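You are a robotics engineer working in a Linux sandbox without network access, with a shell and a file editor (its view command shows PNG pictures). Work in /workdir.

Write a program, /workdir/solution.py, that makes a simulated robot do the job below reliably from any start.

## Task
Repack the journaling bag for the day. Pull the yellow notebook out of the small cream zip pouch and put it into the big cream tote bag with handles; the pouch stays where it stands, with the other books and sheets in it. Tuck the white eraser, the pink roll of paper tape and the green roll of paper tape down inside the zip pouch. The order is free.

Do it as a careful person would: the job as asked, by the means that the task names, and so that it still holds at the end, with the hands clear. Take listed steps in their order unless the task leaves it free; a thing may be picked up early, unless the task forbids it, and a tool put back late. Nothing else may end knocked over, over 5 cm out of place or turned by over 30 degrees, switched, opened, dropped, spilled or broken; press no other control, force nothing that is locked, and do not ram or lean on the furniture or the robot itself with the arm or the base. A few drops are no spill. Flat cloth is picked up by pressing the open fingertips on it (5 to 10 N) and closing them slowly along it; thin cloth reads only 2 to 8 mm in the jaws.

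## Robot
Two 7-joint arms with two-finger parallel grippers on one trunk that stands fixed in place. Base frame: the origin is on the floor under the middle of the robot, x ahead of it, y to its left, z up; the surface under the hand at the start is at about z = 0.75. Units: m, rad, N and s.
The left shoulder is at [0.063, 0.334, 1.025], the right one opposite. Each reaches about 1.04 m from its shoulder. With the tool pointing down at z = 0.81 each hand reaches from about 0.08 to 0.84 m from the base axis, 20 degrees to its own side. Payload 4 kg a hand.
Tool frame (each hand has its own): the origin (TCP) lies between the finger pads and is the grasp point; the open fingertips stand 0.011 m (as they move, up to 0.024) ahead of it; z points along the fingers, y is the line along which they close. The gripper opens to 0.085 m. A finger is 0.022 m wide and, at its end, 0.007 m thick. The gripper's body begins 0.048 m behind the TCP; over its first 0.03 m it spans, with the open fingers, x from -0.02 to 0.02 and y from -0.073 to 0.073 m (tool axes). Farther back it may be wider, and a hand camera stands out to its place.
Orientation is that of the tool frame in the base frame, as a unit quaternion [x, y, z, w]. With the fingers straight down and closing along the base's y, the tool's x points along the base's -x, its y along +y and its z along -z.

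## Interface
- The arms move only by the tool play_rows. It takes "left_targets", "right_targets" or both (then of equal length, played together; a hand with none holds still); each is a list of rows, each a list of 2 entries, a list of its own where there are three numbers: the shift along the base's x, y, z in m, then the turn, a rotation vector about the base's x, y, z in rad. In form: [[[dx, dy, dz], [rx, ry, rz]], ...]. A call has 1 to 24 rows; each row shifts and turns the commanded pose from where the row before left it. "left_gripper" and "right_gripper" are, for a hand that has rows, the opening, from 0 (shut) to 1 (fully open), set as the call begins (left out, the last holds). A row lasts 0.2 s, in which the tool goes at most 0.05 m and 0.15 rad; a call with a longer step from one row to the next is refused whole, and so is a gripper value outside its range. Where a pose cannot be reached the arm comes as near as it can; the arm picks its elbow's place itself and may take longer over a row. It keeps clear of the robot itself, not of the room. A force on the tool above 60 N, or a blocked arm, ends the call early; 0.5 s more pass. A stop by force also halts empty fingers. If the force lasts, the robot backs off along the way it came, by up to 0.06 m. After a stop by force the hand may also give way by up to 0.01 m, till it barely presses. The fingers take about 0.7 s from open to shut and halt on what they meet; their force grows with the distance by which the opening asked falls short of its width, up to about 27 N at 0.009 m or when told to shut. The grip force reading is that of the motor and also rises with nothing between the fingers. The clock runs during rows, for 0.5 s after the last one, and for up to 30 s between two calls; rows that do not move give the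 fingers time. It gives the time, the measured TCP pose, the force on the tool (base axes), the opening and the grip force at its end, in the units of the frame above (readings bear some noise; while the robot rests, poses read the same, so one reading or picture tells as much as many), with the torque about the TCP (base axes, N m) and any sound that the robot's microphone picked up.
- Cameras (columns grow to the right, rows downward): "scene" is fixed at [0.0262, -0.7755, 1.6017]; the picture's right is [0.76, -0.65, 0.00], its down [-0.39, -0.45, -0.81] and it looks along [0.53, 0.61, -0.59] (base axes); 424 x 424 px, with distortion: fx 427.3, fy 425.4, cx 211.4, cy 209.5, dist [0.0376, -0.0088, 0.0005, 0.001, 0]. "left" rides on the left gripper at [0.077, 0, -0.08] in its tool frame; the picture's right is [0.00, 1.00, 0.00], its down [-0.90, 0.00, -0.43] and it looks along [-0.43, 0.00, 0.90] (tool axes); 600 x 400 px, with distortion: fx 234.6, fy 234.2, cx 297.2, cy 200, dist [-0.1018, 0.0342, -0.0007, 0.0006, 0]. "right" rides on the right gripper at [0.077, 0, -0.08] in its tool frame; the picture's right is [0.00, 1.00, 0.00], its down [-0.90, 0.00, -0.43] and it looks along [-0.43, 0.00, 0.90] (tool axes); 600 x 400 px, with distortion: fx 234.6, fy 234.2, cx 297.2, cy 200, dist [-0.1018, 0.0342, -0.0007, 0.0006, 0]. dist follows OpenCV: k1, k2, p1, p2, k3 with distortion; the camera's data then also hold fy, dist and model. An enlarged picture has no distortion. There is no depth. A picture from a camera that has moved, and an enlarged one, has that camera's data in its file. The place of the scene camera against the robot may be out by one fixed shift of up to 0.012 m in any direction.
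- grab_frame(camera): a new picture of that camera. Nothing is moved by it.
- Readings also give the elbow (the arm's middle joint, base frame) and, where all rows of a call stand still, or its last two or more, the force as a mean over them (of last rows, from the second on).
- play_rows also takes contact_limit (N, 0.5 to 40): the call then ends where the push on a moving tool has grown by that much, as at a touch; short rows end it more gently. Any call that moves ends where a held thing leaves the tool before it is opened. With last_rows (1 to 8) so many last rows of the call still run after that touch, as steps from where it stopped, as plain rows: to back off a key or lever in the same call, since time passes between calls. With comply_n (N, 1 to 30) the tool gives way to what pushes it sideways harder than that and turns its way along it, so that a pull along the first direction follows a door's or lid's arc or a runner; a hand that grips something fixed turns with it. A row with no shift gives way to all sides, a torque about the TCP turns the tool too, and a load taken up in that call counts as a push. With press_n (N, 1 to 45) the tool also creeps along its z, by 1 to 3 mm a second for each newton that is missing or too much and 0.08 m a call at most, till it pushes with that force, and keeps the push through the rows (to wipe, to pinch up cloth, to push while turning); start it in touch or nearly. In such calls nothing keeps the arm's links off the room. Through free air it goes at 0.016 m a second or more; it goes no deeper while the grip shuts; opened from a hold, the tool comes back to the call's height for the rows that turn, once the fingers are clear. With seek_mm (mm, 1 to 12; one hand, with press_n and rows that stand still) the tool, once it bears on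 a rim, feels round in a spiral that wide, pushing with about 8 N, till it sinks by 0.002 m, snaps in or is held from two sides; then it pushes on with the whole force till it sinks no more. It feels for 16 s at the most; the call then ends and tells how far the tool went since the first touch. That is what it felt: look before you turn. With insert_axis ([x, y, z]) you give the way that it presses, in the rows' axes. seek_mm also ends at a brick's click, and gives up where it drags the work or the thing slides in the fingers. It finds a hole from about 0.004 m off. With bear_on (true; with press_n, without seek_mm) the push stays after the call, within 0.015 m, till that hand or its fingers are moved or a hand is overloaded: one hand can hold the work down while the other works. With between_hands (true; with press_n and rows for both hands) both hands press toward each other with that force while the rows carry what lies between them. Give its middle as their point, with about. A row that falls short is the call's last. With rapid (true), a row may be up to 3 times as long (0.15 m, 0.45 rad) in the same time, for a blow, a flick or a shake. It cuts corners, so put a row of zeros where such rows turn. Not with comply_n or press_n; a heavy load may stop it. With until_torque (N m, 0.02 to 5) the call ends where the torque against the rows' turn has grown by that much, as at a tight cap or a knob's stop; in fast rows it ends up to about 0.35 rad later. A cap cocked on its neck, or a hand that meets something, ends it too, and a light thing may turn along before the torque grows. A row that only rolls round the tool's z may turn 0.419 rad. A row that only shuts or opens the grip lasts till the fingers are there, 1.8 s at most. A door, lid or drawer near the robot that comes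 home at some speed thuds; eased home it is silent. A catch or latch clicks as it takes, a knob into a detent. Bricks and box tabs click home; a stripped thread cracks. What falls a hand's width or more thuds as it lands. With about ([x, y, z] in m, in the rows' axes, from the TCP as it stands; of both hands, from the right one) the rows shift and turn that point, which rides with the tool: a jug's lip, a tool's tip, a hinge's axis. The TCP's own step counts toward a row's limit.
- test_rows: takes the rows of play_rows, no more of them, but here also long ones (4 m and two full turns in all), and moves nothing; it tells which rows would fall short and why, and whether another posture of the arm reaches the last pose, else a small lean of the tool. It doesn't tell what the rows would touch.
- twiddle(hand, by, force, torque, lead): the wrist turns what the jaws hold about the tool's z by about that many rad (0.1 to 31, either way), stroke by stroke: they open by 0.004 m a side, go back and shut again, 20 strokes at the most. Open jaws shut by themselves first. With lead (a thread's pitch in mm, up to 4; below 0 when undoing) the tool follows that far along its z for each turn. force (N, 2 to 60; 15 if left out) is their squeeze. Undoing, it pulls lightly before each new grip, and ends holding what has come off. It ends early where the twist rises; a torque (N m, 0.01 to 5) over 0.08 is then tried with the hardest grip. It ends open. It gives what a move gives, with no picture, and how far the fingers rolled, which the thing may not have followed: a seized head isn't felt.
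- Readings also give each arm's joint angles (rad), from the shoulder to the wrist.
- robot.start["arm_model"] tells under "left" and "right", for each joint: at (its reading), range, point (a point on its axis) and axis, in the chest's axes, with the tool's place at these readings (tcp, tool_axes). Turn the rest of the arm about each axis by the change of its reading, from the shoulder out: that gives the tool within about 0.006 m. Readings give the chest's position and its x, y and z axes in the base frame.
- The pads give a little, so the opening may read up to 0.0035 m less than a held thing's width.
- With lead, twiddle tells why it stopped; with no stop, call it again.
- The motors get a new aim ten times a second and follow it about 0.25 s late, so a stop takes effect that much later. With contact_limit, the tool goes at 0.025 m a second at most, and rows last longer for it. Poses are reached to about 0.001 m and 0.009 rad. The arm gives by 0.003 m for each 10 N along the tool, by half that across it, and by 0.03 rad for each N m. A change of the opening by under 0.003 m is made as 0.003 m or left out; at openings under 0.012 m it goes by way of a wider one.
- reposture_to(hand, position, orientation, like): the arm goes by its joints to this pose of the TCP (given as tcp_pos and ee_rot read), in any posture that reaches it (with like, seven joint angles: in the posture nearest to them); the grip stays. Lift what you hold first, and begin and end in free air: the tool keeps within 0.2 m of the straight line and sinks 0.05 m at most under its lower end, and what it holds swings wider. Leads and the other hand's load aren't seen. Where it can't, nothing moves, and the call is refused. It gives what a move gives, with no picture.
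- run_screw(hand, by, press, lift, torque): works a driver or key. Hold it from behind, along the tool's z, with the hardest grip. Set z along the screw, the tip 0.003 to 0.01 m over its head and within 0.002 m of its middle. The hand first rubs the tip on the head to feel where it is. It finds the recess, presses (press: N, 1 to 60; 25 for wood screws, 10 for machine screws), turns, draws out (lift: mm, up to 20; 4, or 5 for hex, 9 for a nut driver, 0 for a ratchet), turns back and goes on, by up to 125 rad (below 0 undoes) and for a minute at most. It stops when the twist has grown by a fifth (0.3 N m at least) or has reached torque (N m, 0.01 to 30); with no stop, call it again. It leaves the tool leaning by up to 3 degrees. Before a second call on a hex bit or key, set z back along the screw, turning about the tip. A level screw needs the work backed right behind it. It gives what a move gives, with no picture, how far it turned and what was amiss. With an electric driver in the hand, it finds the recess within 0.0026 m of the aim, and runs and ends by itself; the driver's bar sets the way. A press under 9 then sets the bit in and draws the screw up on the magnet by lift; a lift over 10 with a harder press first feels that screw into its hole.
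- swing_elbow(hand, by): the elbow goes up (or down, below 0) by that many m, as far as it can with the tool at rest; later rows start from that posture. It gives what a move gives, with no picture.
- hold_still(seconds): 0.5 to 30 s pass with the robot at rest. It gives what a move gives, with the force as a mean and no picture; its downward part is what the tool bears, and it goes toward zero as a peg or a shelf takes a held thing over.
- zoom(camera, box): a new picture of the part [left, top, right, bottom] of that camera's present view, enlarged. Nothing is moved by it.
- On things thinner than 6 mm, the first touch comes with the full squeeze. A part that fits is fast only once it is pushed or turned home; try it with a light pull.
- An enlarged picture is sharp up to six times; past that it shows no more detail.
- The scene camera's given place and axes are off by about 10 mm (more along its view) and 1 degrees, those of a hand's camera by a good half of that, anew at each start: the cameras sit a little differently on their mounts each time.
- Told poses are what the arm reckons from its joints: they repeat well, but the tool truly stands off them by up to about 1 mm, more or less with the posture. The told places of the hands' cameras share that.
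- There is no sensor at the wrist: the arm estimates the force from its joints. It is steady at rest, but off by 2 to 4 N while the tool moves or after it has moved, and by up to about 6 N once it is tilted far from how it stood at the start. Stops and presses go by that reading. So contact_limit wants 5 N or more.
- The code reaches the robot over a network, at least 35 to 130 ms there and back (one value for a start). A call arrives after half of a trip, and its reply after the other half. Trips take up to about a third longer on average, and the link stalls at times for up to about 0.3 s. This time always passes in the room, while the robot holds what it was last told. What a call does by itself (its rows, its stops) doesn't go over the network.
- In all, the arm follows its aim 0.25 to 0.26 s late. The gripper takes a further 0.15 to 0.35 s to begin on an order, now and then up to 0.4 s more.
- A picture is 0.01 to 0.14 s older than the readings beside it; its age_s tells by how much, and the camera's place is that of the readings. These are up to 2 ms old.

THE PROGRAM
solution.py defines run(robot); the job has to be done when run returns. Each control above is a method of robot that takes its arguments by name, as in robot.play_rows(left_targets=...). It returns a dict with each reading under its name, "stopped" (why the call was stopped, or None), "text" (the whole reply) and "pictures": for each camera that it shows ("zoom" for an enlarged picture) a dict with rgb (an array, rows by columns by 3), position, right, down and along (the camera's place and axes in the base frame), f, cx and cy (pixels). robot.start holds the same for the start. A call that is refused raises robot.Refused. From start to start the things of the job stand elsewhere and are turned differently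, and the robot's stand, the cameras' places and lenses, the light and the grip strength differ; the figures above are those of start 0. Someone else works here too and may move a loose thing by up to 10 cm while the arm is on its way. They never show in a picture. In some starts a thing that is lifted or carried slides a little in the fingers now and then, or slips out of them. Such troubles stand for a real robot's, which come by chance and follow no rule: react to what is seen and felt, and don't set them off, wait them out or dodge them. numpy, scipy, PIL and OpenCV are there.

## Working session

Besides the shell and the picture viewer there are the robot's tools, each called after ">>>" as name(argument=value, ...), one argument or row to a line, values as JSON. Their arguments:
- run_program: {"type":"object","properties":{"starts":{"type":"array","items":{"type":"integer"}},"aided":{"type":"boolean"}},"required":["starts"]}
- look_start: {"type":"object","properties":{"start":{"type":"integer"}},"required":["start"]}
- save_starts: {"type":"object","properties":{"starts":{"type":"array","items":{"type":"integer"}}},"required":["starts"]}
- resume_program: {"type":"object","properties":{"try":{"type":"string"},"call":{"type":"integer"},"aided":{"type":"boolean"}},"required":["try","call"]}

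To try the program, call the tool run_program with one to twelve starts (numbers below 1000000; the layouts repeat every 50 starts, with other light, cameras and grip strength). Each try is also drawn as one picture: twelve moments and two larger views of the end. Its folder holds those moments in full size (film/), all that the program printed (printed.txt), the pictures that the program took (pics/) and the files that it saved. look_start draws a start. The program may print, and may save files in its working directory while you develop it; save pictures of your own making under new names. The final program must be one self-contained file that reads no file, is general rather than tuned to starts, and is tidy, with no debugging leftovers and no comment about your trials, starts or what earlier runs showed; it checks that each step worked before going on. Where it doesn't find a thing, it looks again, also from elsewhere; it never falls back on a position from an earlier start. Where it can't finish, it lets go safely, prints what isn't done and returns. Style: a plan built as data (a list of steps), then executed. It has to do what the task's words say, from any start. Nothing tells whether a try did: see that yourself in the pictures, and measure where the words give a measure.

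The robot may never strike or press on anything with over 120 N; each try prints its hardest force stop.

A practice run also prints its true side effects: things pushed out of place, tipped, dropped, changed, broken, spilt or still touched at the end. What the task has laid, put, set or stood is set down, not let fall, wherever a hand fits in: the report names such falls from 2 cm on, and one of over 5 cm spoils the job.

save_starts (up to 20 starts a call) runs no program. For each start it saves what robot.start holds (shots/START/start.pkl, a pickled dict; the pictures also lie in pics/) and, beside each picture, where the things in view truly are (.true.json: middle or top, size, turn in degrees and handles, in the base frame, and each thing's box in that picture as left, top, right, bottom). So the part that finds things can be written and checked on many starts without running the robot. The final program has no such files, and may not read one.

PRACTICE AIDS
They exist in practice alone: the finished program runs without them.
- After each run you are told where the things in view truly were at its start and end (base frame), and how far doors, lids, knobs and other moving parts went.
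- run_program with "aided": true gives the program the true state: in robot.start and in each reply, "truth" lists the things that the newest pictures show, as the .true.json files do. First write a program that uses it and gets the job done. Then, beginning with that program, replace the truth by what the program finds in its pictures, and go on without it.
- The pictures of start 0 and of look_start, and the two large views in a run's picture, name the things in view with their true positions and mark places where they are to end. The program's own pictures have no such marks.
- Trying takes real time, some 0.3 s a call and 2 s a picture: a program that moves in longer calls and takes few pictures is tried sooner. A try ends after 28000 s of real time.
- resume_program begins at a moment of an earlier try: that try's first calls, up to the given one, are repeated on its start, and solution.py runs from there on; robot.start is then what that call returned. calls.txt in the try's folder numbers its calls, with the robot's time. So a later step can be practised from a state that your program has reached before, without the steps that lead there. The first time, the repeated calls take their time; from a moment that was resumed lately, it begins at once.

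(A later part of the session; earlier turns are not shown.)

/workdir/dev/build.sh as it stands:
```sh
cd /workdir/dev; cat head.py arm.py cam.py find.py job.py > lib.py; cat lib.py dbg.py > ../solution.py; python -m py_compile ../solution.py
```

```bash
cd /workdir/dev; sed -n 1,340p job.py
```

```text
# ---------------------------------------------------------------- grasps

PICK_PITCH = rad(50)
SLOT_SHIFTS = {PINK_ROLL: -0.022, GREEN_ROLL: 0.022, ERASER: 0.0}
# The notebook is turned askew so that it can stand on its neighbours, and then gripped again further down.
NOTEBOOK_SKEW, REGRIP = rad(9), 0.019
# The notebook's way into the tote: its lower edge across the gap, that edge's height over the desk, and its least lean.
INTO_TOTE = [(-0.012, 0.215, 28), (-0.007, 0.12, 25), (-0.003, 0.09, 23), (0.001, 0.03, 20), (0, 0.008, 20)]


@dataclass(eq=False)
class Grasp:
    """A way to take a thing. Its lead, in the tool frame, is the edge that goes first into the bag.

    A small thing goes into the pouch from one side (1 or -1), at a shift along it and a tilt in degrees.
    With side 0 it is only laid down flat in a better place.
    """
    model: Model
    item: Thing
    arm: Arm
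    pose: Pose
    width: float
    lead: np.ndarray
    side: int = 0
    shift: float = 0.0
    tilt: float = 0.0
    cost: float = 0.0

    def leading(self, place, turn=0.0):
        """The grasp's pose, turned about the vertical, with its lead at a place."""
        return Pose.putting(self.lead, place, self.pose.heading + turn, self.pose.pitch, self.pose.roll)

    def made_at(self, pose):
        """The same thing, where it is, gripped with the hand at another pose."""
        return replace(self, pose=pose, lead=pose.local(self.pose.point(self.lead)))


def side_grasps(model, arm, item, pitch):
    """Grasps on the sides of a small thing. The slanted ones leave its far part free."""
    if item.is_round:
        ways = [(heading, *item.size[:2]) for heading in rad(np.arange(0, 360, 15))]
    else:
        quarters = (1, 3) if item.is_on_edge else range(4)
        ways = [(item.yaw + quarter * np.pi / 2, *np.roll(item.size[:2], quarter)) for quarter in quarters]
    for heading, length, width in ways:
        inset = 0 if item.is_round else min(0.015, 0.28 * length)
        back = (0.0126 + inset) * np.sin(pitch) / np.sin(PICK_PITCH)
        height = TIP_AHEAD * np.cos(pitch) + TIP_HALF_WIDTH * np.sin(pitch)
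        pose = Pose(raised_to(item.top - toward(heading) * back, item.floor + height), heading, pitch)
        lead = pose.local(raised_to(item.top + toward(heading) * length / 2, item.floor))
        yield Grasp(model, item, arm, pose, width, lead, cost=0.8 * (width > length))


def tips_height(pose):
    return min(pose.point([x, 0, TIP_AHEAD])[2] for x in (-TIP_HALF_WIDTH, TIP_HALF_WIDTH))


def in_gap(grasp, gap, tilt, depth):
    """The pose that holds an item on edge, tilted back by some degrees, in the middle of the gap and so deep in it."""
    heading = gap.yaw + grasp.side * np.pi / 2
    across = (depth * np.tan(rad(tilt)) - grasp.model.size[2] * np.cos(rad(tilt))) / 2
    return Pose.putting(grasp.lead, gap.top + toward(heading) * across - UP * depth, heading, PICK_PITCH + rad(tilt - 90))


def way_into_gap(grasp, gap):
    """Poses that drive the item's lower edge between the books like a wedge, and then stand it upright there."""
    wedged = in_gap(grasp, gap, grasp.tilt, grasp.model.size[2] * np.sin(rad(grasp.tilt)) + 0.002)
    way = [wedged.moved(UP * (BOOK_TOPS + 0.004 - wedged.point(grasp.lead)[2])), wedged]
    for tilt, wanted in ((22, 0.011), (13, 0.011), (4, 0.022)):
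        free = tips_height(in_gap(grasp, gap, tilt, 0)) - BOOK_TOPS
        if free > 0.008:
            way.append(in_gap(grasp, gap, tilt, min(wanted, free)))
    return way


def book_grasp(arm, book, pitch):
    """A pinch on the notebook's top. In its gap only a strip of it is free, and the fingertips rest on its neighbours."""
    along = toward(wrap(book.yaw, np.pi))
    depth = NOTEBOOK.level - BOOK_TOPS + REGRIP * book.is_raised
    corner = book.top - UP * depth - along * (0.011 - 0.006 * min(1, pitch / rad(20)))
    pose = Pose.putting([-TIP_HALF_WIDTH, 0, TIP_AHEAD], corner, bearing(along), pitch)
    return Grasp(NOTEBOOK, book, arm, pose, book.size[1], pose.local(raised_to(book.top, book.floor)), cost=(pitch / rad(20)) ** 2)


def into_tote(planner):
    """The level direction in which one crosses the tote from its front to the planner."""
    return toward(wrap(planner.yaw - np.pi / 2, np.pi))


def way_into_tote(grasp, planner, offset=0.0):
    """Poses that slide the held notebook down in front of the tote's books, and its last lean. None if out of reach."""
    arm, inward = grasp.arm, into_tote(planner)
    heading = bearing(inward) - arm.side * np.pi / 2
    way = []
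    for across, height, least in INTO_TOTE:
        place = raised_to(planner.top + inward * (across + offset - 0.054) - toward(heading) * 0.008, DESK + height)
        for lean in rad(np.arange(least, 50)):
            rot = Rotation.from_euler('ZXY', [heading, arm.side * lean, -grasp.pose.pitch]) * FINGERS_DOWN
            pose = Pose.of(place - rot.apply(grasp.lead), rot)
            if arm.stretch(pose) < FARTHEST_WRIST:
                break
        else:
            return None
        way.append(pose)
    return way, lean


# ---------------------------------------------------------------- the job

class Job:
    def __init__(self, robot):
        self.robot = robot
        readings = dict(robot.start)
        self.arms = [Arm(robot, hand, readings) for hand in ('left', 'right')]
        self.places = {}
        self.clues = {}
        self.lookalikes = {}
        self.clutter = None
        self.held = None
        self.tried = []
        self.detour_cost = 0.0

    # Moving about

    @property
    def bags(self):
        if POUCH not in self.places or PLANNER not in self.places:
            return []
        pouch, planner = self.places[POUCH], self.places[PLANNER]
        tote = Thing(raised_to(planner.top - into_tote(planner) * 0.045, DESK + 0.21), planner.yaw, np.array([0.28, 0.27, 0.21]))
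        return [replace(pouch, top=pouch.top + UP * 0.005), tote]

    def loose(self, but=None):
        return [self.places[model] for model in SLOT_SHIFTS if model in self.places and model is not but]

    def route(self, start, goal):
        """Up, across and down to the goal, as low as clears the bags."""
        arm = self.arm
        spheres = np.vstack([HAND, [*self.held.lead, 0.02]]) if self.held else HAND
        for height in (0.93, 0.97, 1.01, 1.05, 1.1):
            way = [arm.eased(pose.at_height(max(height, pose.pos[2]))) for pose in (start, goal)]
            if min(clearance(pose, self.bags, spheres) for pose in arm.between(way, 0.04, 0.2)) > 0.035:
                break
        return way + [goal]

    def travel(self, goal, **options):
        near = self.arm.pose.is_near(goal, 0.045, 0.6)
        self.arm.go([goal] if near else self.route(self.arm.pose, goal), **options)

    def park(self):
        arm = self.arm
        arm.follow([arm.eased(arm.pose.at_height(max(arm.pose.pos[2], 1.12)))])
        arm.unwind(arm.rest)

    def use(self, arm):
        if arm is not self.arm:
            self.park()
            self.arm = arm

    # Holding

    def hold(self, grasp):
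        self.held = grasp.made_at(self.arm.pose)
        self.check_hold()

    @property
    def holding(self):
        arm = self.arm
        return self.held is not None and arm.asked + 0.0015 < arm.opening and abs(arm.opening - self.held.width) < 0.005

    def check_hold(self):
        if not self.holding:
            raise Trouble('the fingers do not hold it')

    def release(self, room):
        self.held = None
        self.arm.grip(self.arm.opening + room)

    # Looking

    def survey_shots(self, arm):
        y = arm.side * 0.32
        arm.unwind(Pose(np.array([0.45, y, 1.12]), arm.side * np.pi / 2))
        shots = [arm.look()]
        for pose in (Pose(np.array([0.5, y, 1.2]), 0, rad(28)), Pose(np.array([0.66, 0.8 * y, 1.17]), -0.2 * arm.side, rad(48))):
            arm.follow([pose])
            shots.append(arm.look())
        arm.follow([arm.rest])
        return shots

    def fits(self, model, shots):
        return sorted((fit for shot in shots for fit in scan(shot, model, shot.place + [0.1, 0, 0], 1.2)), key=lambda fit: -fit.score)

    def survey(self):
        """Notes the best fit of each model. The other fits are other things that look like it."""
        shots = []
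        for arm in self.arms:
            own = [Shot(self.robot.start['pictures'][arm.hand], arm.mount), *self.survey_shots(arm)]
            calibrate(own)
            shots += own
        for model in (POUCH, PLANNER, *SLOT_SHIFTS):
            fits = self.fits(model, shots)
            self.lookalikes[model] = [fit for fit in fits if fits[0].distance(fit.top) > 0.12]
            if fits:
                self.places[model] = fits[0]
            elif model not in SLOT_SHIFTS:
                raise Trouble(f'the {model.name} is not in sight')
        self.clutter = Clutter(shots, self.loose())

    def is_plausible(self, model, fit):
        if not apart(fit, self.lookalikes[model] + self.loose(model)):
            return False
        if model not in SLOT_SHIFTS:
            return True
        over_pouch = self.places[POUCH].distance(fit.top) == 0
        under = Grid(fit.top, fit.yaw, *fit.size[:2], 0.004).points
        return over_pouch == fit.is_raised and not (fit.is_on_edge and self.clutter.share(under) > 0.7)

    def spot(self, model, shot, near):
        """Notes where the shot shows a thing, if it does so near a place."""
        models = model.ways_to_lie() if model in SLOT_SHIFTS else [model]
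        thing = locate(shot, models, near, lambda fit: self.is_plausible(model, fit))
        if thing:
            self.places[model] = thing
        return thing

    def look_around(self, model, near):
        """Looks for a small thing from one side and from above, as glare may hide it in either view."""
        for aside in (0.15, 0.0):
            with suppress(Trouble):
                self.travel(self.arm.view(near, 0.33, aside))
            thing = self.spot(model, self.arm.look(), near)
            if thing:
                return thing
        return None

    def lose(self, model, clue):
        self.places.pop(model, None)
        self.clues[model] = raised_to(clue, DESK)

    def likely_spots(self, model):
        """Where a lost thing was last, and then what a new look over the whole desk suggests."""
        if model in self.clues:
            yield self.clues[model]
        self.park()
        shots = [shot for arm in self.arms for shot in self.survey_shots(arm)]
        yield from [fit.top for fit in self.fits(model, shots) if self.is_plausible(model, fit)][:2]
        yield from Clutter(shots, self.loose()).news(self.clutter)[:3]
        yield raised_to(self.places[POUCH].top, DESK)

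    def search(self, model):
        for spot in self.likely_spots(model):
            self.use(min(self.arms, key=lambda arm: np.linalg.norm(spot - arm.shoulder) - 0.2 * (arm is self.arm)))
            if self.look_around(model, spot):
                return
        raise Lost(f'the {model.name} is nowhere to be seen')

    def look_into_tote(self):
        """A close shot of the tote, taken again if the tote has moved, and from further off if it does not show."""
        extra = 0.0
        for attempt in range(4):
            before = self.places[PLANNER]
            self.travel(self.arm.view(before.top - [0.07 + extra, 0, 0], 0.32 + extra), step=0.03, turn=0.12)
            shot = self.arm.look()
            planner = self.spot(PLANNER, shot, before.top)
            if planner and planner.shift_from(before) < 0.025 and (not extra or attempt == 3):
                return shot
            extra = 0.0 if planner else 0.1
        raise Trouble('the tote is not where it was')

    def look_into_pouch(self, rise):
        """A shot from above the pouch, by which its place is brought up to date."""
        self.travel(self.arm.view(self.places[POUCH].top, rise), step=0.03, turn=0.12)
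        shot = self.arm.look()
        self.spot(POUCH, shot, self.places[POUCH].top)
        return shot

    # The notebook

    def choose_book_grasp(self, arms, book):
        options = []
        for arm, pitch in product(arms, rad(np.arange(0, 40, 5))):
            grasp = book_grasp(arm, book, pitch)
            way = way_into_tote(book_grasp(arm, NOTEBOOK_ON_BOOKS.at(book.top, book.yaw), pitch), self.places[PLANNER])
            foot = raised_to(book.top, BOOK_TOPS + 0.012)
            if way and max(arm.stretch(grasp.leading(foot, turn)) for turn in (0, NOTEBOOK_SKEW)) < FARTHEST_WRIST:
                options.append(replace(grasp, cost=grasp.cost + ((way[1] - rad(20)) / rad(7)) ** 2))
        if not options:
            raise Trouble('no arm reaches both the pouch and the tote')
        return min(options, key=lambda grasp: grasp.cost)

    def notebook_in_pouch(self):
        """The notebook as it stands on its neighbours or in its gap. None if it does neither."""
        shot, pouch = self.look_into_pouch(0.27), self.places[POUCH]
        standing = locate(shot, [NOTEBOOK_ON_BOOKS], pouch.top, lambda fit: pouch.distance(raised_to(fit.top, DESK)) == 0)
        return standing or refine(self.look_into_pouch(0.2), NOTEBOOK, self.places[POUCH], 0.0005)

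    def pinch_notebook(self):
        pouch = self.places[POUCH]
        self.use(self.choose_book_grasp(self.arms, NOTEBOOK.at(pouch.top, pouch.yaw)).arm)
        arm = self.arm
        self.look_into_tote()
        book = self.notebook_in_pouch()
        if book is None:
            return
        grasp = self.choose_book_grasp([arm], book)
        level_with_top = grasp.pose.moved(UP * (book.top[2] - tips_height(grasp.pose)))
        arm.go([level_with_top.moved(UP * 0.055), level_with_top.moved(UP * 0.03)], opening=0.032 if book.is_raised else 0.022)
        again = refine(arm.look(), NOTEBOOK_ON_BOOKS if book.is_raised else NOTEBOOK, book, 0.0005)
        if again is None:
            raise Trouble('it is no longer under the fingers')
        self.checked(again, grasp)
        arm.go([level_with_top.moved(UP * 0.0075)], step=0.01)
        arm.settle(level_with_top.moved(UP * 0.0075))
        if arm.lower(grasp.pose, 0.001, 0.002, step=0.002) > 0.002:
            raise Trouble('the fingers did not get down beside it')
        arm.grip(0 if book.is_raised else grasp.width - 0.0035)
        self.hold(grasp)

    def checked(self, book, grasp):
        pass

    def deepen_grip(self):
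        if self.held and not self.held.item.is_raised:
            self.lift_notebook()
            self.stand_notebook()
            self.regrip_notebook()

    def lift_notebook(self):
        """Raises the notebook nearly out of its gap, drawing it back from under the end of the zip."""
        arm, grasp, pouch = self.arm, self.held, self.places[POUCH]
        foot = grasp.pose.point(grasp.lead)
        foot_back = foot - pouch.along * np.clip((foot - pouch.top) @ pouch.along + 0.004, -0.01, 0.011)
        arm.go([grasp.leading(0.2 * foot + 0.8 * foot_back + UP * 0.008)], step=0.004)
        arm.go([grasp.leading(raised_to(foot_back, z)) for z in (DESK + 0.04, BOOK_TOPS - 0.015)], step=0.02)
        self.check_hold()

    def stand_notebook(self):
        """Turns the notebook askew just over its neighbours, and stands it on them."""
```

```bash
cd /workdir/dev; sed -n 341,661p job.py; cat dbg.py
```

```text
        arm, grasp = self.arm, self.held
        sunk = grasp.leading(arm.pose.point(grasp.lead))
        upright = grasp.leading(raised_to(sunk.point(grasp.lead), BOOK_TOPS - 0.001))
        askew = grasp.leading(upright.point(grasp.lead), NOTEBOOK_SKEW)
        for rise in (0.003, 0.006, 0.01):
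            clear = upright.moved(UP * rise)
            arm.follow([clear, clear, askew.moved(UP * rise), askew.moved(UP * 0.001)], step=0.012, turn=0.06)
            if not self.holding or arm.lower(askew, 0.006, 0.004, step=0.002) > -0.004 or not self.holding:
                return
            arm.go([upright.moved(-UP * 0.005), sunk], step=0.01)
        raise Trouble('it does not come to stand on its neighbours')

    def regrip_notebook(self):
        """Eases the grip just so far that the fingers slide down the covers while they still steady the notebook."""
        arm, grasp = self.arm, self.held
        standing = grasp.leading(raised_to(arm.pose.point(grasp.lead), BOOK_TOPS - 0.001), wrap(arm.pose.heading - grasp.pose.heading))
        self.held = None
        for play in (0.0013, 0.0045):
            arm.grip(grasp.width + play)
            if arm.lower(standing.moved(-UP * REGRIP), step=0.005) < 0.003:
                break
        arm.grip(0)
        self.hold(replace(grasp, pose=standing))

    def stow_notebook(self):
        if not self.held:
            return
        arm = self.arm
        arm.go([arm.eased(arm.pose.moved(UP * 0.035))], step=0.012)
        self.check_hold()
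        arm.follow([arm.eased(arm.pose.moved(UP * 0.075 - toward(arm.pose.heading) * 0.03))], step=0.025)
        self.check_hold()
        for offset in (0, -0.01, 0.006):
            way, _ = way_into_tote(self.held, self.places[PLANNER], offset) or (None, None)
            if way is None:
                continue
            arm.go(way[:1], step=0.025, turn=0.1)
            self.check_hold()
            arm.go(way[1:2], step=0.015)
            arm.follow(way[2:], step=0.005, contact_limit=10)
            self.check_hold()
            self.stowed()
            if arm.pose.point(self.held.lead)[2] < DESK + 0.032:
                break
        else:
            raise Trouble('it meets something on its way down')
        self.release(0.01)
        back = arm.pose.moved(arm.pose.rot.apply([0, 0, -0.045]))
        arm.follow([back], step=0.008)
        arm.go([back.moved([-0.06, 0, 0.14])], step=0.025)
        arm.grip(FULL_OPENING)

    def stowed(self):
        pass

    def confirm_notebook(self):
        shot = self.look_into_tote()
        planner = self.places[PLANNER]
        fits = scan(shot, NOTEBOOK, planner.top - into_tote(planner) * 0.06, 0.24)
        if not any(-0.11 < (thing.top - planner.top) @ into_tote(planner) < -0.03 for thing in fits):
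            raise Trouble('it does not show in the tote')

    def confirm_gap(self):
        if self.notebook_in_pouch():
            raise Trouble('the notebook is still there')

    # The small things

    def gap(self, shift):
        gap = self.places.get(MEMO, self.places[POUCH])
        return replace(gap, top=raised_to(gap.top + gap.along * shift, BOOK_TOPS))

    def awkwardness(self, grasp):
        """How cramped a grasp is for the arm and among the things on the desk. Infinite if it cannot be made."""
        arm, pose = grasp.arm, grasp.pose
        pouch, tote = self.bags
        on_books = pose.pos[2] > BOOK_TOPS
        room = min(clearance(pose.moved(UP * rise), [tote] if on_books else [pouch, tote]) for rise in (0, 0.05))
        stretch, twist = arm.stretch(pose), abs(arm.twist(pose))
        if room < 0 or not NEAREST_WRIST < stretch < FARTHEST_WRIST - 0.003 or twist > 2.7:
            return np.inf
        if on_books:
            return 6 * abs(toward(pose.heading) @ pouch.along) + pose.pitch
        behind = np.linspace(-0.03 - 0.1 * np.sin(pose.pitch), 0.025, 14)
        under = np.stack(np.meshgrid(behind, np.linspace(-0.06, 0.06, 13)), -1)
        ground = pose.pos + under @ [toward(pose.heading), toward(pose.heading + np.pi / 2)]
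        crowding = 15 * max(0, 0.05 - room) + 100 * max(0, 0.012 - min(room, clearance(pose, self.loose(grasp.model))))
        strain = 5 * max(0, 0.4 - stretch, stretch - 0.68) + 0.3 * max(0, twist - 1.6)
        return 2 * self.clutter.share(ground) + crowding + strain

    def grasp_options(self, model):
        item = self.places[model]
        for arm, pitch in product(self.arms, (PICK_PITCH, PICK_PITCH / 2, 0)):
            for grasp in side_grasps(model, arm, item, pitch):
                repeats = sum(other.arm is arm and other.pose.is_near(grasp.pose, 0.02, 0.4) for other in self.tried)
                cost = self.awkwardness(grasp) + 0.4 * (arm is not self.arm) + 0.7 * repeats
                if cost == np.inf:
                    continue
                yield replace(grasp, cost=cost + grasp.cost / 4 + self.detour_cost + 0.2 * abs(arm.twist(grasp.pose)))
                if pitch == PICK_PITCH and not item.is_on_edge and not item.is_raised:
                    yield from self.tuck_options(replace(grasp, cost=cost + grasp.cost))

    def tuck_options(self, grasp):
        arm, best = grasp.arm, SLOT_SHIFTS[grasp.model]
        for side, shift, tilt in product((1, -1), np.arange(best, grasp.width / 2 - 0.056, -0.011), (45, 40, 35, 30)):
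            option = replace(grasp, side=side, shift=shift, tilt=tilt)
            goals = [in_gap(option, self.gap(shift), tilt, 0).moved(UP * 0.01), in_gap(option, self.gap(shift), 0, 0)]
            stretch = max(map(arm.stretch, goals))
            if stretch < FARTHEST_WRIST:
                turn = abs(arm.twist(grasp.pose) - arm.twist(goals[0]))
                strain = 0.2 * turn + 5 * max(0, stretch - 0.68)
                yield replace(option, cost=grasp.cost + strain + 10 * (best - shift) + 0.005 * (45 - tilt) ** 2)

    def choose_grasp(self, model):
        for grasp in sorted(self.grasp_options(model), key=lambda grasp: grasp.cost)[:30]:
            self.use(grasp.arm)
            way = self.route(self.arm.pose, grasp.pose)
            if grasp.side:
                into = way_into_gap(grasp, self.gap(grasp.shift))
                way += self.route(grasp.pose, into[0]) + into[-1:]
            if self.arm.can_follow(way):
                self.tried.append(grasp)
                return grasp
        raise Trouble('no arm can take it')

    def approach(self, model):
        """Brings the open fingers over a small thing, following it if it has been moved. Returns the grasp."""
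        for _ in range(5):
            if model not in self.places:
                self.search(model)
            grasp, arm = self.choose_grasp(model), self.arm
            hover = arm.eased(grasp.pose.moved(UP * 0.06))
            self.travel(hover, opening=min(grasp.width + 0.024, FULL_OPENING))
            item = self.spot(model, arm.look(), grasp.item.top) or self.look_around(model, grasp.item.top)
            if item is None:
                self.lose(model, grasp.item.top)
            elif item.shift_from(grasp.item) < 0.014:
                if not arm.pose.is_near(hover):
                    self.travel(hover)
                ways = side_grasps(model, arm, item, grasp.pose.pitch)
                nearest = min(ways, key=lambda other: abs(wrap(other.pose.heading - grasp.pose.heading)))
                return replace(grasp, item=nearest.item, pose=nearest.pose, lead=nearest.lead)
        raise Trouble('it does not stay in its place')

    def take(self, model):
        grasp = self.approach(model)
        arm = self.arm
        arm.go([grasp.pose.moved(UP * 0.04), grasp.pose.moved(UP * 0.02)], step=0.02)
        if arm.lower(grasp.pose, slack=0.004, step=0.005, limit=7) > 0.004:
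            raise Trouble('the fingers did not get down beside it')
        arm.grip(grasp.width - 0.012)
        self.hold(grasp)

    def set_down(self):
        """Lays the held small thing on a free spot that both arms reach. One that was on edge is tipped over there."""
        arm, grasp = self.arm, self.held
        model, item, pitch = grasp.model, grasp.item, grasp.pose.pitch
        if item.is_on_edge:
            pitch += rad(55 if pitch < rad(10) else -55)
        level = Pose(np.zeros(3), 0, pitch)
        middle = np.array([0.45, 0, DESK - min(tips_height(level), level.point(grasp.lead)[2])])

        def cost(pose):
            crowding = max(0, 0.15 - min(thing.distance(pose.pos) for thing in self.bags + self.loose(model)))
            return self.awkwardness(replace(grasp, pose=pose)) + 10 * crowding + 2 * np.linalg.norm(pose.pos - middle)

        spots = Grid(middle, 0, 0.24, 0.36, 0.03).points.reshape(-1, 3)
        pose = min((Pose(spot, bearing(spot - arm.shoulder), pitch) for spot in spots), key=cost)
        self.travel(pose.moved(UP * 0.025), step=0.03, turn=0.12)
        self.check_hold()
        arm.lower(pose, slack=0.015, step=0.004, limit=6)
        self.release(0.02)
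        self.places[model] = model.at(pose.point(grasp.pose.local(item.top)), item.yaw + pose.heading - grasp.pose.heading)
        arm.go([pose.moved(UP * 0.06)], step=0.02)

    def pick(self, model):
        for self.detour_cost in (2, 5, 20):
            self.take(model)
            if self.held.side:
                return
            self.set_down()
        raise Trouble('no arm can take it to the pouch')

    def look_at_gap(self):
        """Finds the gap between the books, with the thing to be tucked in the hand."""
        arm = self.arm
        for rise, aside in ((0.17, 0.015), (0.22, 0.02), (0.16, 0.005)):
            pouch = self.places[POUCH]
            heading = pouch.yaw + self.held.side * np.pi / 2
            pose = Pose.putting(CAMERA, pouch.top + UP * rise + toward(heading) * aside, heading)
            self.travel(arm.eased(pose, pose.local(pouch.top)), step=0.03, turn=0.12)
            self.check_hold()
            shot = arm.look()
            gap = gap_in(shot, pouch)
            if gap:
                self.places[MEMO] = gap
                return self.gap(self.held.shift)
            self.spot(POUCH, shot, pouch.top)
        raise Trouble('the gap between the books does not show')

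    def tuck(self, model):
        """Works the held thing into the gap, sawing a little if it sticks, and leaves it standing there."""
        arm, grasp = self.arm, self.held
        gap = self.look_at_gap()
        over, wedged, *upright = way_into_gap(grasp, gap)
        arm.go([arm.eased(over.moved(UP * 0.03), grasp.lead), over], step=0.02, turn=0.1)
        arm.settle(over)
        unloaded = arm.read('wrist_force')[2]
        for stroke in (0, 0.004, -0.004):
            arm.follow([wedged.moved(gap.along * stroke)], step=0.003, contact_limit=7)
            self.inserted(gap, BOOK_TOPS - arm.pose.point(grasp.lead)[2])
            self.check_hold()
            if arm.pose.point(grasp.lead)[2] > BOOK_TOPS - 0.002 or arm.read('wrist_force')[2] > unloaded + 6:
                raise Trouble('it does not go in between the books')
            if arm.pose.pos[2] < wedged.pos[2] + 0.002:
                break
        else:
            raise Trouble('it sticks between the books')
        arm.follow(upright, step=0.003, turn=0.06, contact_limit=7)
        self.inserted(gap, BOOK_TOPS - arm.pose.point(grasp.lead)[2])
        if arm.pose.point(grasp.lead)[2] > BOOK_TOPS - 0.0065 or arm.pose.pitch > PICK_PITCH - rad(70):
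            raise Trouble('it does not stand upright between the books')
        self.release(0.008)
        self.lose(model, gap.top)
        arm.follow([arm.pose.moved(UP * 0.05)], step=0.015)

    def inserted(self, slot, depth):
        pass

    def press_down(self, model):
        """Presses the shut fingertips down to the books' tops, so that nothing is left standing out of the gap."""
        arm = self.arm
        down = Pose.putting([TIP_HALF_WIDTH, 0, TIP_AHEAD], raised_to(self.clues[model], BOOK_TOPS + 0.003), arm.pose.heading, arm.pose.pitch)
        arm.go([down.moved(UP * 0.05)], step=0.015)
        arm.grip(0)
        height = arm.lower(down, step=0.005)
        self.pressed(height)
        arm.go([down.moved(UP * 0.06)], step=0.02)
        arm.grip(FULL_OPENING)
        if height > 0.015:
            raise Trouble('it stands out of the pouch')

    def pressed(self, height):
        pass

    def confirm_tucked(self, model):
        if self.spot(model, self.look_into_pouch(0.24), self.places[POUCH].top):
            raise Trouble('it has not gone down between the books')

    # When a step fails

    def let_go(self):
        """Lowers what is held until it rests on something, and opens the fingers."""
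        arm = self.arm
        drop = arm.pose.point(self.held.lead)[2] - DESK
        arm.follow([arm.pose.moved(-UP * drop)], step=0.005, contact_limit=5)
        self.release(0.01)

    def recover(self):
        arm, grasp = self.arm, self.held
        if grasp and grasp.model in SLOT_SHIFTS:
            if self.holding:
                with suppress(Trouble, self.robot.Refused):
                    arm.go([arm.eased(arm.pose.moved(UP * 0.03))], step=0.008)
                    self.set_down()
            if self.held:
                self.lose(grasp.model, arm.pose.pos)
        if self.holding:
            self.let_go()
        elif arm.opening > arm.asked + 0.0015:
            self.release(0.01)
        self.held = None
        arm.follow([arm.eased(arm.pose.moved(UP * 0.05))], step=0.012)
        self.park()
        arm.grip(FULL_OPENING)


# ---------------------------------------------------------------- the plan

@dataclass
class Step:
    """Actions that are run in turn on a thing, and again if one fails. Without an essential step the rest cannot be done."""
    aim: str
    actions: list
    things: tuple = ()
    essential: bool = False


PLAN = [
    Step('find the bags', [Job.survey], essential=True),
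    Step('move the yellow notebook from the pouch into the tote',
         [Job.pinch_notebook, Job.deepen_grip, Job.stow_notebook, Job.confirm_notebook]),
    Step('see that there is room in the pouch', [Job.confirm_gap], essential=True),
    *[Step(f'tuck the {model.name} into the pouch', [Job.pick, Job.tuck, Job.press_down, Job.confirm_tucked], (model,))
      for model in SLOT_SHIFTS],
    Step('bring the hands clear', [Job.park]),
]


def carry_out(job, step):
    for _ in range(6):
        try:
            for action in step.actions:
                action(job, *step.things)
            return True
        except (Trouble, job.robot.Refused) as trouble:
            print(f'{step.aim}: {trouble}')
            with suppress(Trouble, job.robot.Refused):
                job.recover()
            if isinstance(trouble, Lost):
                break
    return False


def run(robot):
    job = Job(robot)
    blocked = False
    for step in PLAN:
        if blocked or not carry_out(job, step):
            print(f'NOT DONE: {step.aim}')
            blocked = blocked or step.essential


# ================= development logging (not part of the final program)
import pickle, sys, time as _time
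np.set_printoptions(precision=1, suppress=True, linewidth=200)
_S = dict(saved=[], stack=[], log=open('log.txt', 'w'), truth={}, job=None, ref=None)
def L(*a):
    j = _S['job']
    print('%6.1f' % j.arm.readings['time'], *a, file=_S['log'], flush=True)
_NAMES = {'pink roll': 'washi tape roll', 'green roll': 'washi tape roll', 'eraser': 'eraser', 'pouch': 'canvas zip pouch', 'yellow notebook': 'yellow notebook', 'tote': 'canvas tote bag'}
def _true(arm, model, near):
    c = [t for t in arm.readings.get('truth') or [] if t['name'] == _NAMES[model.name]]
    return min(c, key=lambda t: np.linalg.norm(np.subtract(t['centre'], near))) if c else None
_look = Arm.look
def look(self):
    shot = _look(self)
    j = _S['job']; tag = _S['stack'][-1] if _S['stack'] else ''
    p = self.readings['pictures'][self.hand]
    _S['saved'].append(dict({k: v for k, v in p.items() if k != 'rgb'}, jpg=cv2.imencode('.jpg', p['rgb'], [1, 97])[1], tag=tag, hand=self.hand, truth=self.readings.get('truth'), pos=self.read('tcp_pos'), quat=self.read('ee_rot'),
                            opening=self.opening, mount=self.mount, time=self.readings['time'], held=j.held and dict(name=j.held.model.name, pose=(j.held.pose.pos, j.held.pose.heading, j.held.pose.pitch, j.held.pose.roll), lead=j.held.lead, width=j.held.width)))
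    msg = ''
    if j.held:
        t = _true(self, j.held.model, self.pose.pos)
        if t:
            loc = self.pose.local(np.array(t['centre']))
            if _S['ref'] is None or _S['ref'][0] is not j.held.pose: _S['ref'] = (j.held.pose, loc)
            msg = 'inhand %s tilt %s yaw %s' % ((loc - _S['ref'][1]) * 1e3, t.get('tilt'), t.get('yaw'))
    L('  look', len(_S['saved']) - 1, tag, self.hand, 'w %.1f' % (self.opening * 1e3), msg)
    return shot
Arm.look = look
_call = Arm.call
def call(self, control, **a):
    r = _call(self, control, **a)
    if r.get('stopped') and 'changed by as much' not in str(r['stopped']): L('  STOPPED', str(r['stopped'])[:80], self.pose.pos * 1e3)
    for line in r['text'].split('\n'):
        if 'out of reach' in line or 'sound' in line.lower() or 'heard' in line: L('  TEXT', line[:200])
    return r
Arm.call = call
_spot = Job.spot
def spot(self, model, shot, near):
    th = _spot(self, model, shot, near)
    t = _true(self.arm, model, near if th is None else th.top)
    L('  spot', model.name, None if th is None else 'at %s %s%s score %.2f moved %s' % (th.top[:2] * 1e3, 'EDGE' * bool(th.is_on_edge and model in SLOT_SHIFTS), 'RAISED' * bool(th.is_raised), th.score, (th.top - near)[:2] * 1e3), '' if t is None else ('true %s' % t['centre'] if th is None else 'err %s' % ((th.top - t['centre'])[:2] * 1e3)))
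    return th
Job.spot = spot
_gap_in = gap_in
def gap_in(shot, pouch):
    s = _gap_in(shot, pouch)
    L('  gap', s and 'centre %.1f width %.1f yaw %.1f' % ((s.top - pouch.top) @ pouch.across * 1e3, s.size[1] * 1e3, np.degrees(s.yaw)))
    return s
def _wrap(name):
    f = getattr(Job, name)
    def g(self, *a, **k):
        _S['job'] = self; _S['stack'].append(name)
        if name in _LOUD: L(name, *[x.name for x in a if isinstance(x, Model)])
        try:
            r = f(self, *a, **k)
            if isinstance(r, Grasp): L('  grasp', r.arm.hand, 'head %.0f pitch %.0f side %d width %.0f tilt %d shift %.0f cost %.2f' % (np.degrees(r.pose.heading), np.degrees(r.pose.pitch), r.side, r.width * 1e3, r.tilt, r.shift * 1e3, r.cost))
            if name == 'hold' and self.arm.readings.get('truth'):
                t = _true(self.arm, self.held.model, self.arm.pose.pos)
                if t: _S['ref'] = (self.held.pose, self.arm.pose.local(np.array(t['centre'])))
            if name == 'hold': L('  hold w %.1f dz %.1f' % (self.arm.opening * 1e3, (self.arm.pose.pos - a[0].pose.pos)[2] * 1e3))
            return r
        except Exception as e:
            if not hasattr(e, 'logged'): L('  TROUBLE in', name, repr(e)[:300], 'w %.1f' % (self.arm.opening * 1e3), self.arm.pose.pos * 1e3, np.array(self.arm.read('joint angles'))); e.logged = 1
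            raise
        finally:
            _S['stack'].pop()
    setattr(Job, name, g)
    return f, g
_QUIET = {'checked', 'stowed', 'pressed', 'release', 'gap', 'tuck_options', 'spot', 'fits', 'is_plausible', 'likely_spots', 'lose', 'look_closely', 'find_notebook', 'route', 'travel', 'loose', 'slot', 'awkwardness', 'grasp_options', 'inserted', 'sight', 'note', 'use', 'check_hold'}
_LOUD = {n for n, f in vars(Job).items() if callable(f) and not n.startswith('_')} - _QUIET - {'hold', 'choose_grasp', 'choose_book_grasp', 'look_into_tote', 'look_into_pouch', 'survey_shots', 'pick'}
_map = dict(_wrap(n) for n, f in list(vars(Job).items()) if callable(f) and not n.startswith('_') and n not in _QUIET)
for _step in PLAN: _step.actions = [_map.get(f, f) for f in _step.actions]
def inserted(self, slot, depth): L('  inserted depth %.1f pitch %.0f w %.1f' % (depth * 1e3, np.degrees(self.arm.pose.pitch), self.arm.opening * 1e3), self.arm.read('wrist_force'))
Job.inserted = inserted
def checked(self, book, grasp):
    t = _true(self.arm, NOTEBOOK, book.top); foot = grasp.pose.point(grasp.lead)
    L('  book: second look - first', (book.top - foot)[:2] * 1e3, 'yaw %.1f %.1f' % (np.degrees(grasp.pose.heading), np.degrees(book.yaw)), 'first - true', None if t is None else (foot - t['centre'])[:2] * 1e3)
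Job.checked = checked
def stowed(self): L('  stowed at %.1f' % ((self.arm.pose.point(self.held.lead)[2] - DESK) * 1e3), self.arm.read('wrist_force'))
Job.stowed = stowed
def pressed(self, h): L('  pressed %.1f' % (h * 1e3))
Job.pressed = pressed
_lower = Arm.lower
def lower(self, *a, **k):
    h = _lower(self, *a, **k); L('  lower %.1f' % (h * 1e3), self.read('wrist_force')); return h
Arm.lower = lower
_unwind = Arm.unwind
def unwind(self, goal):
    _unwind(self, goal); L('  unwind', self.hand, self.pose.is_near(goal), np.array(self.read('joint angles')))
Arm.unwind = unwind
_run = run
def run(robot):
    try:
        _run(robot)
    finally:
        L('end')
        pickle.dump(_S['saved'], open('saved.pkl', 'wb'))
```

```bash
cd /workdir/dev; sh build.sh
```

```text
(no output)
```

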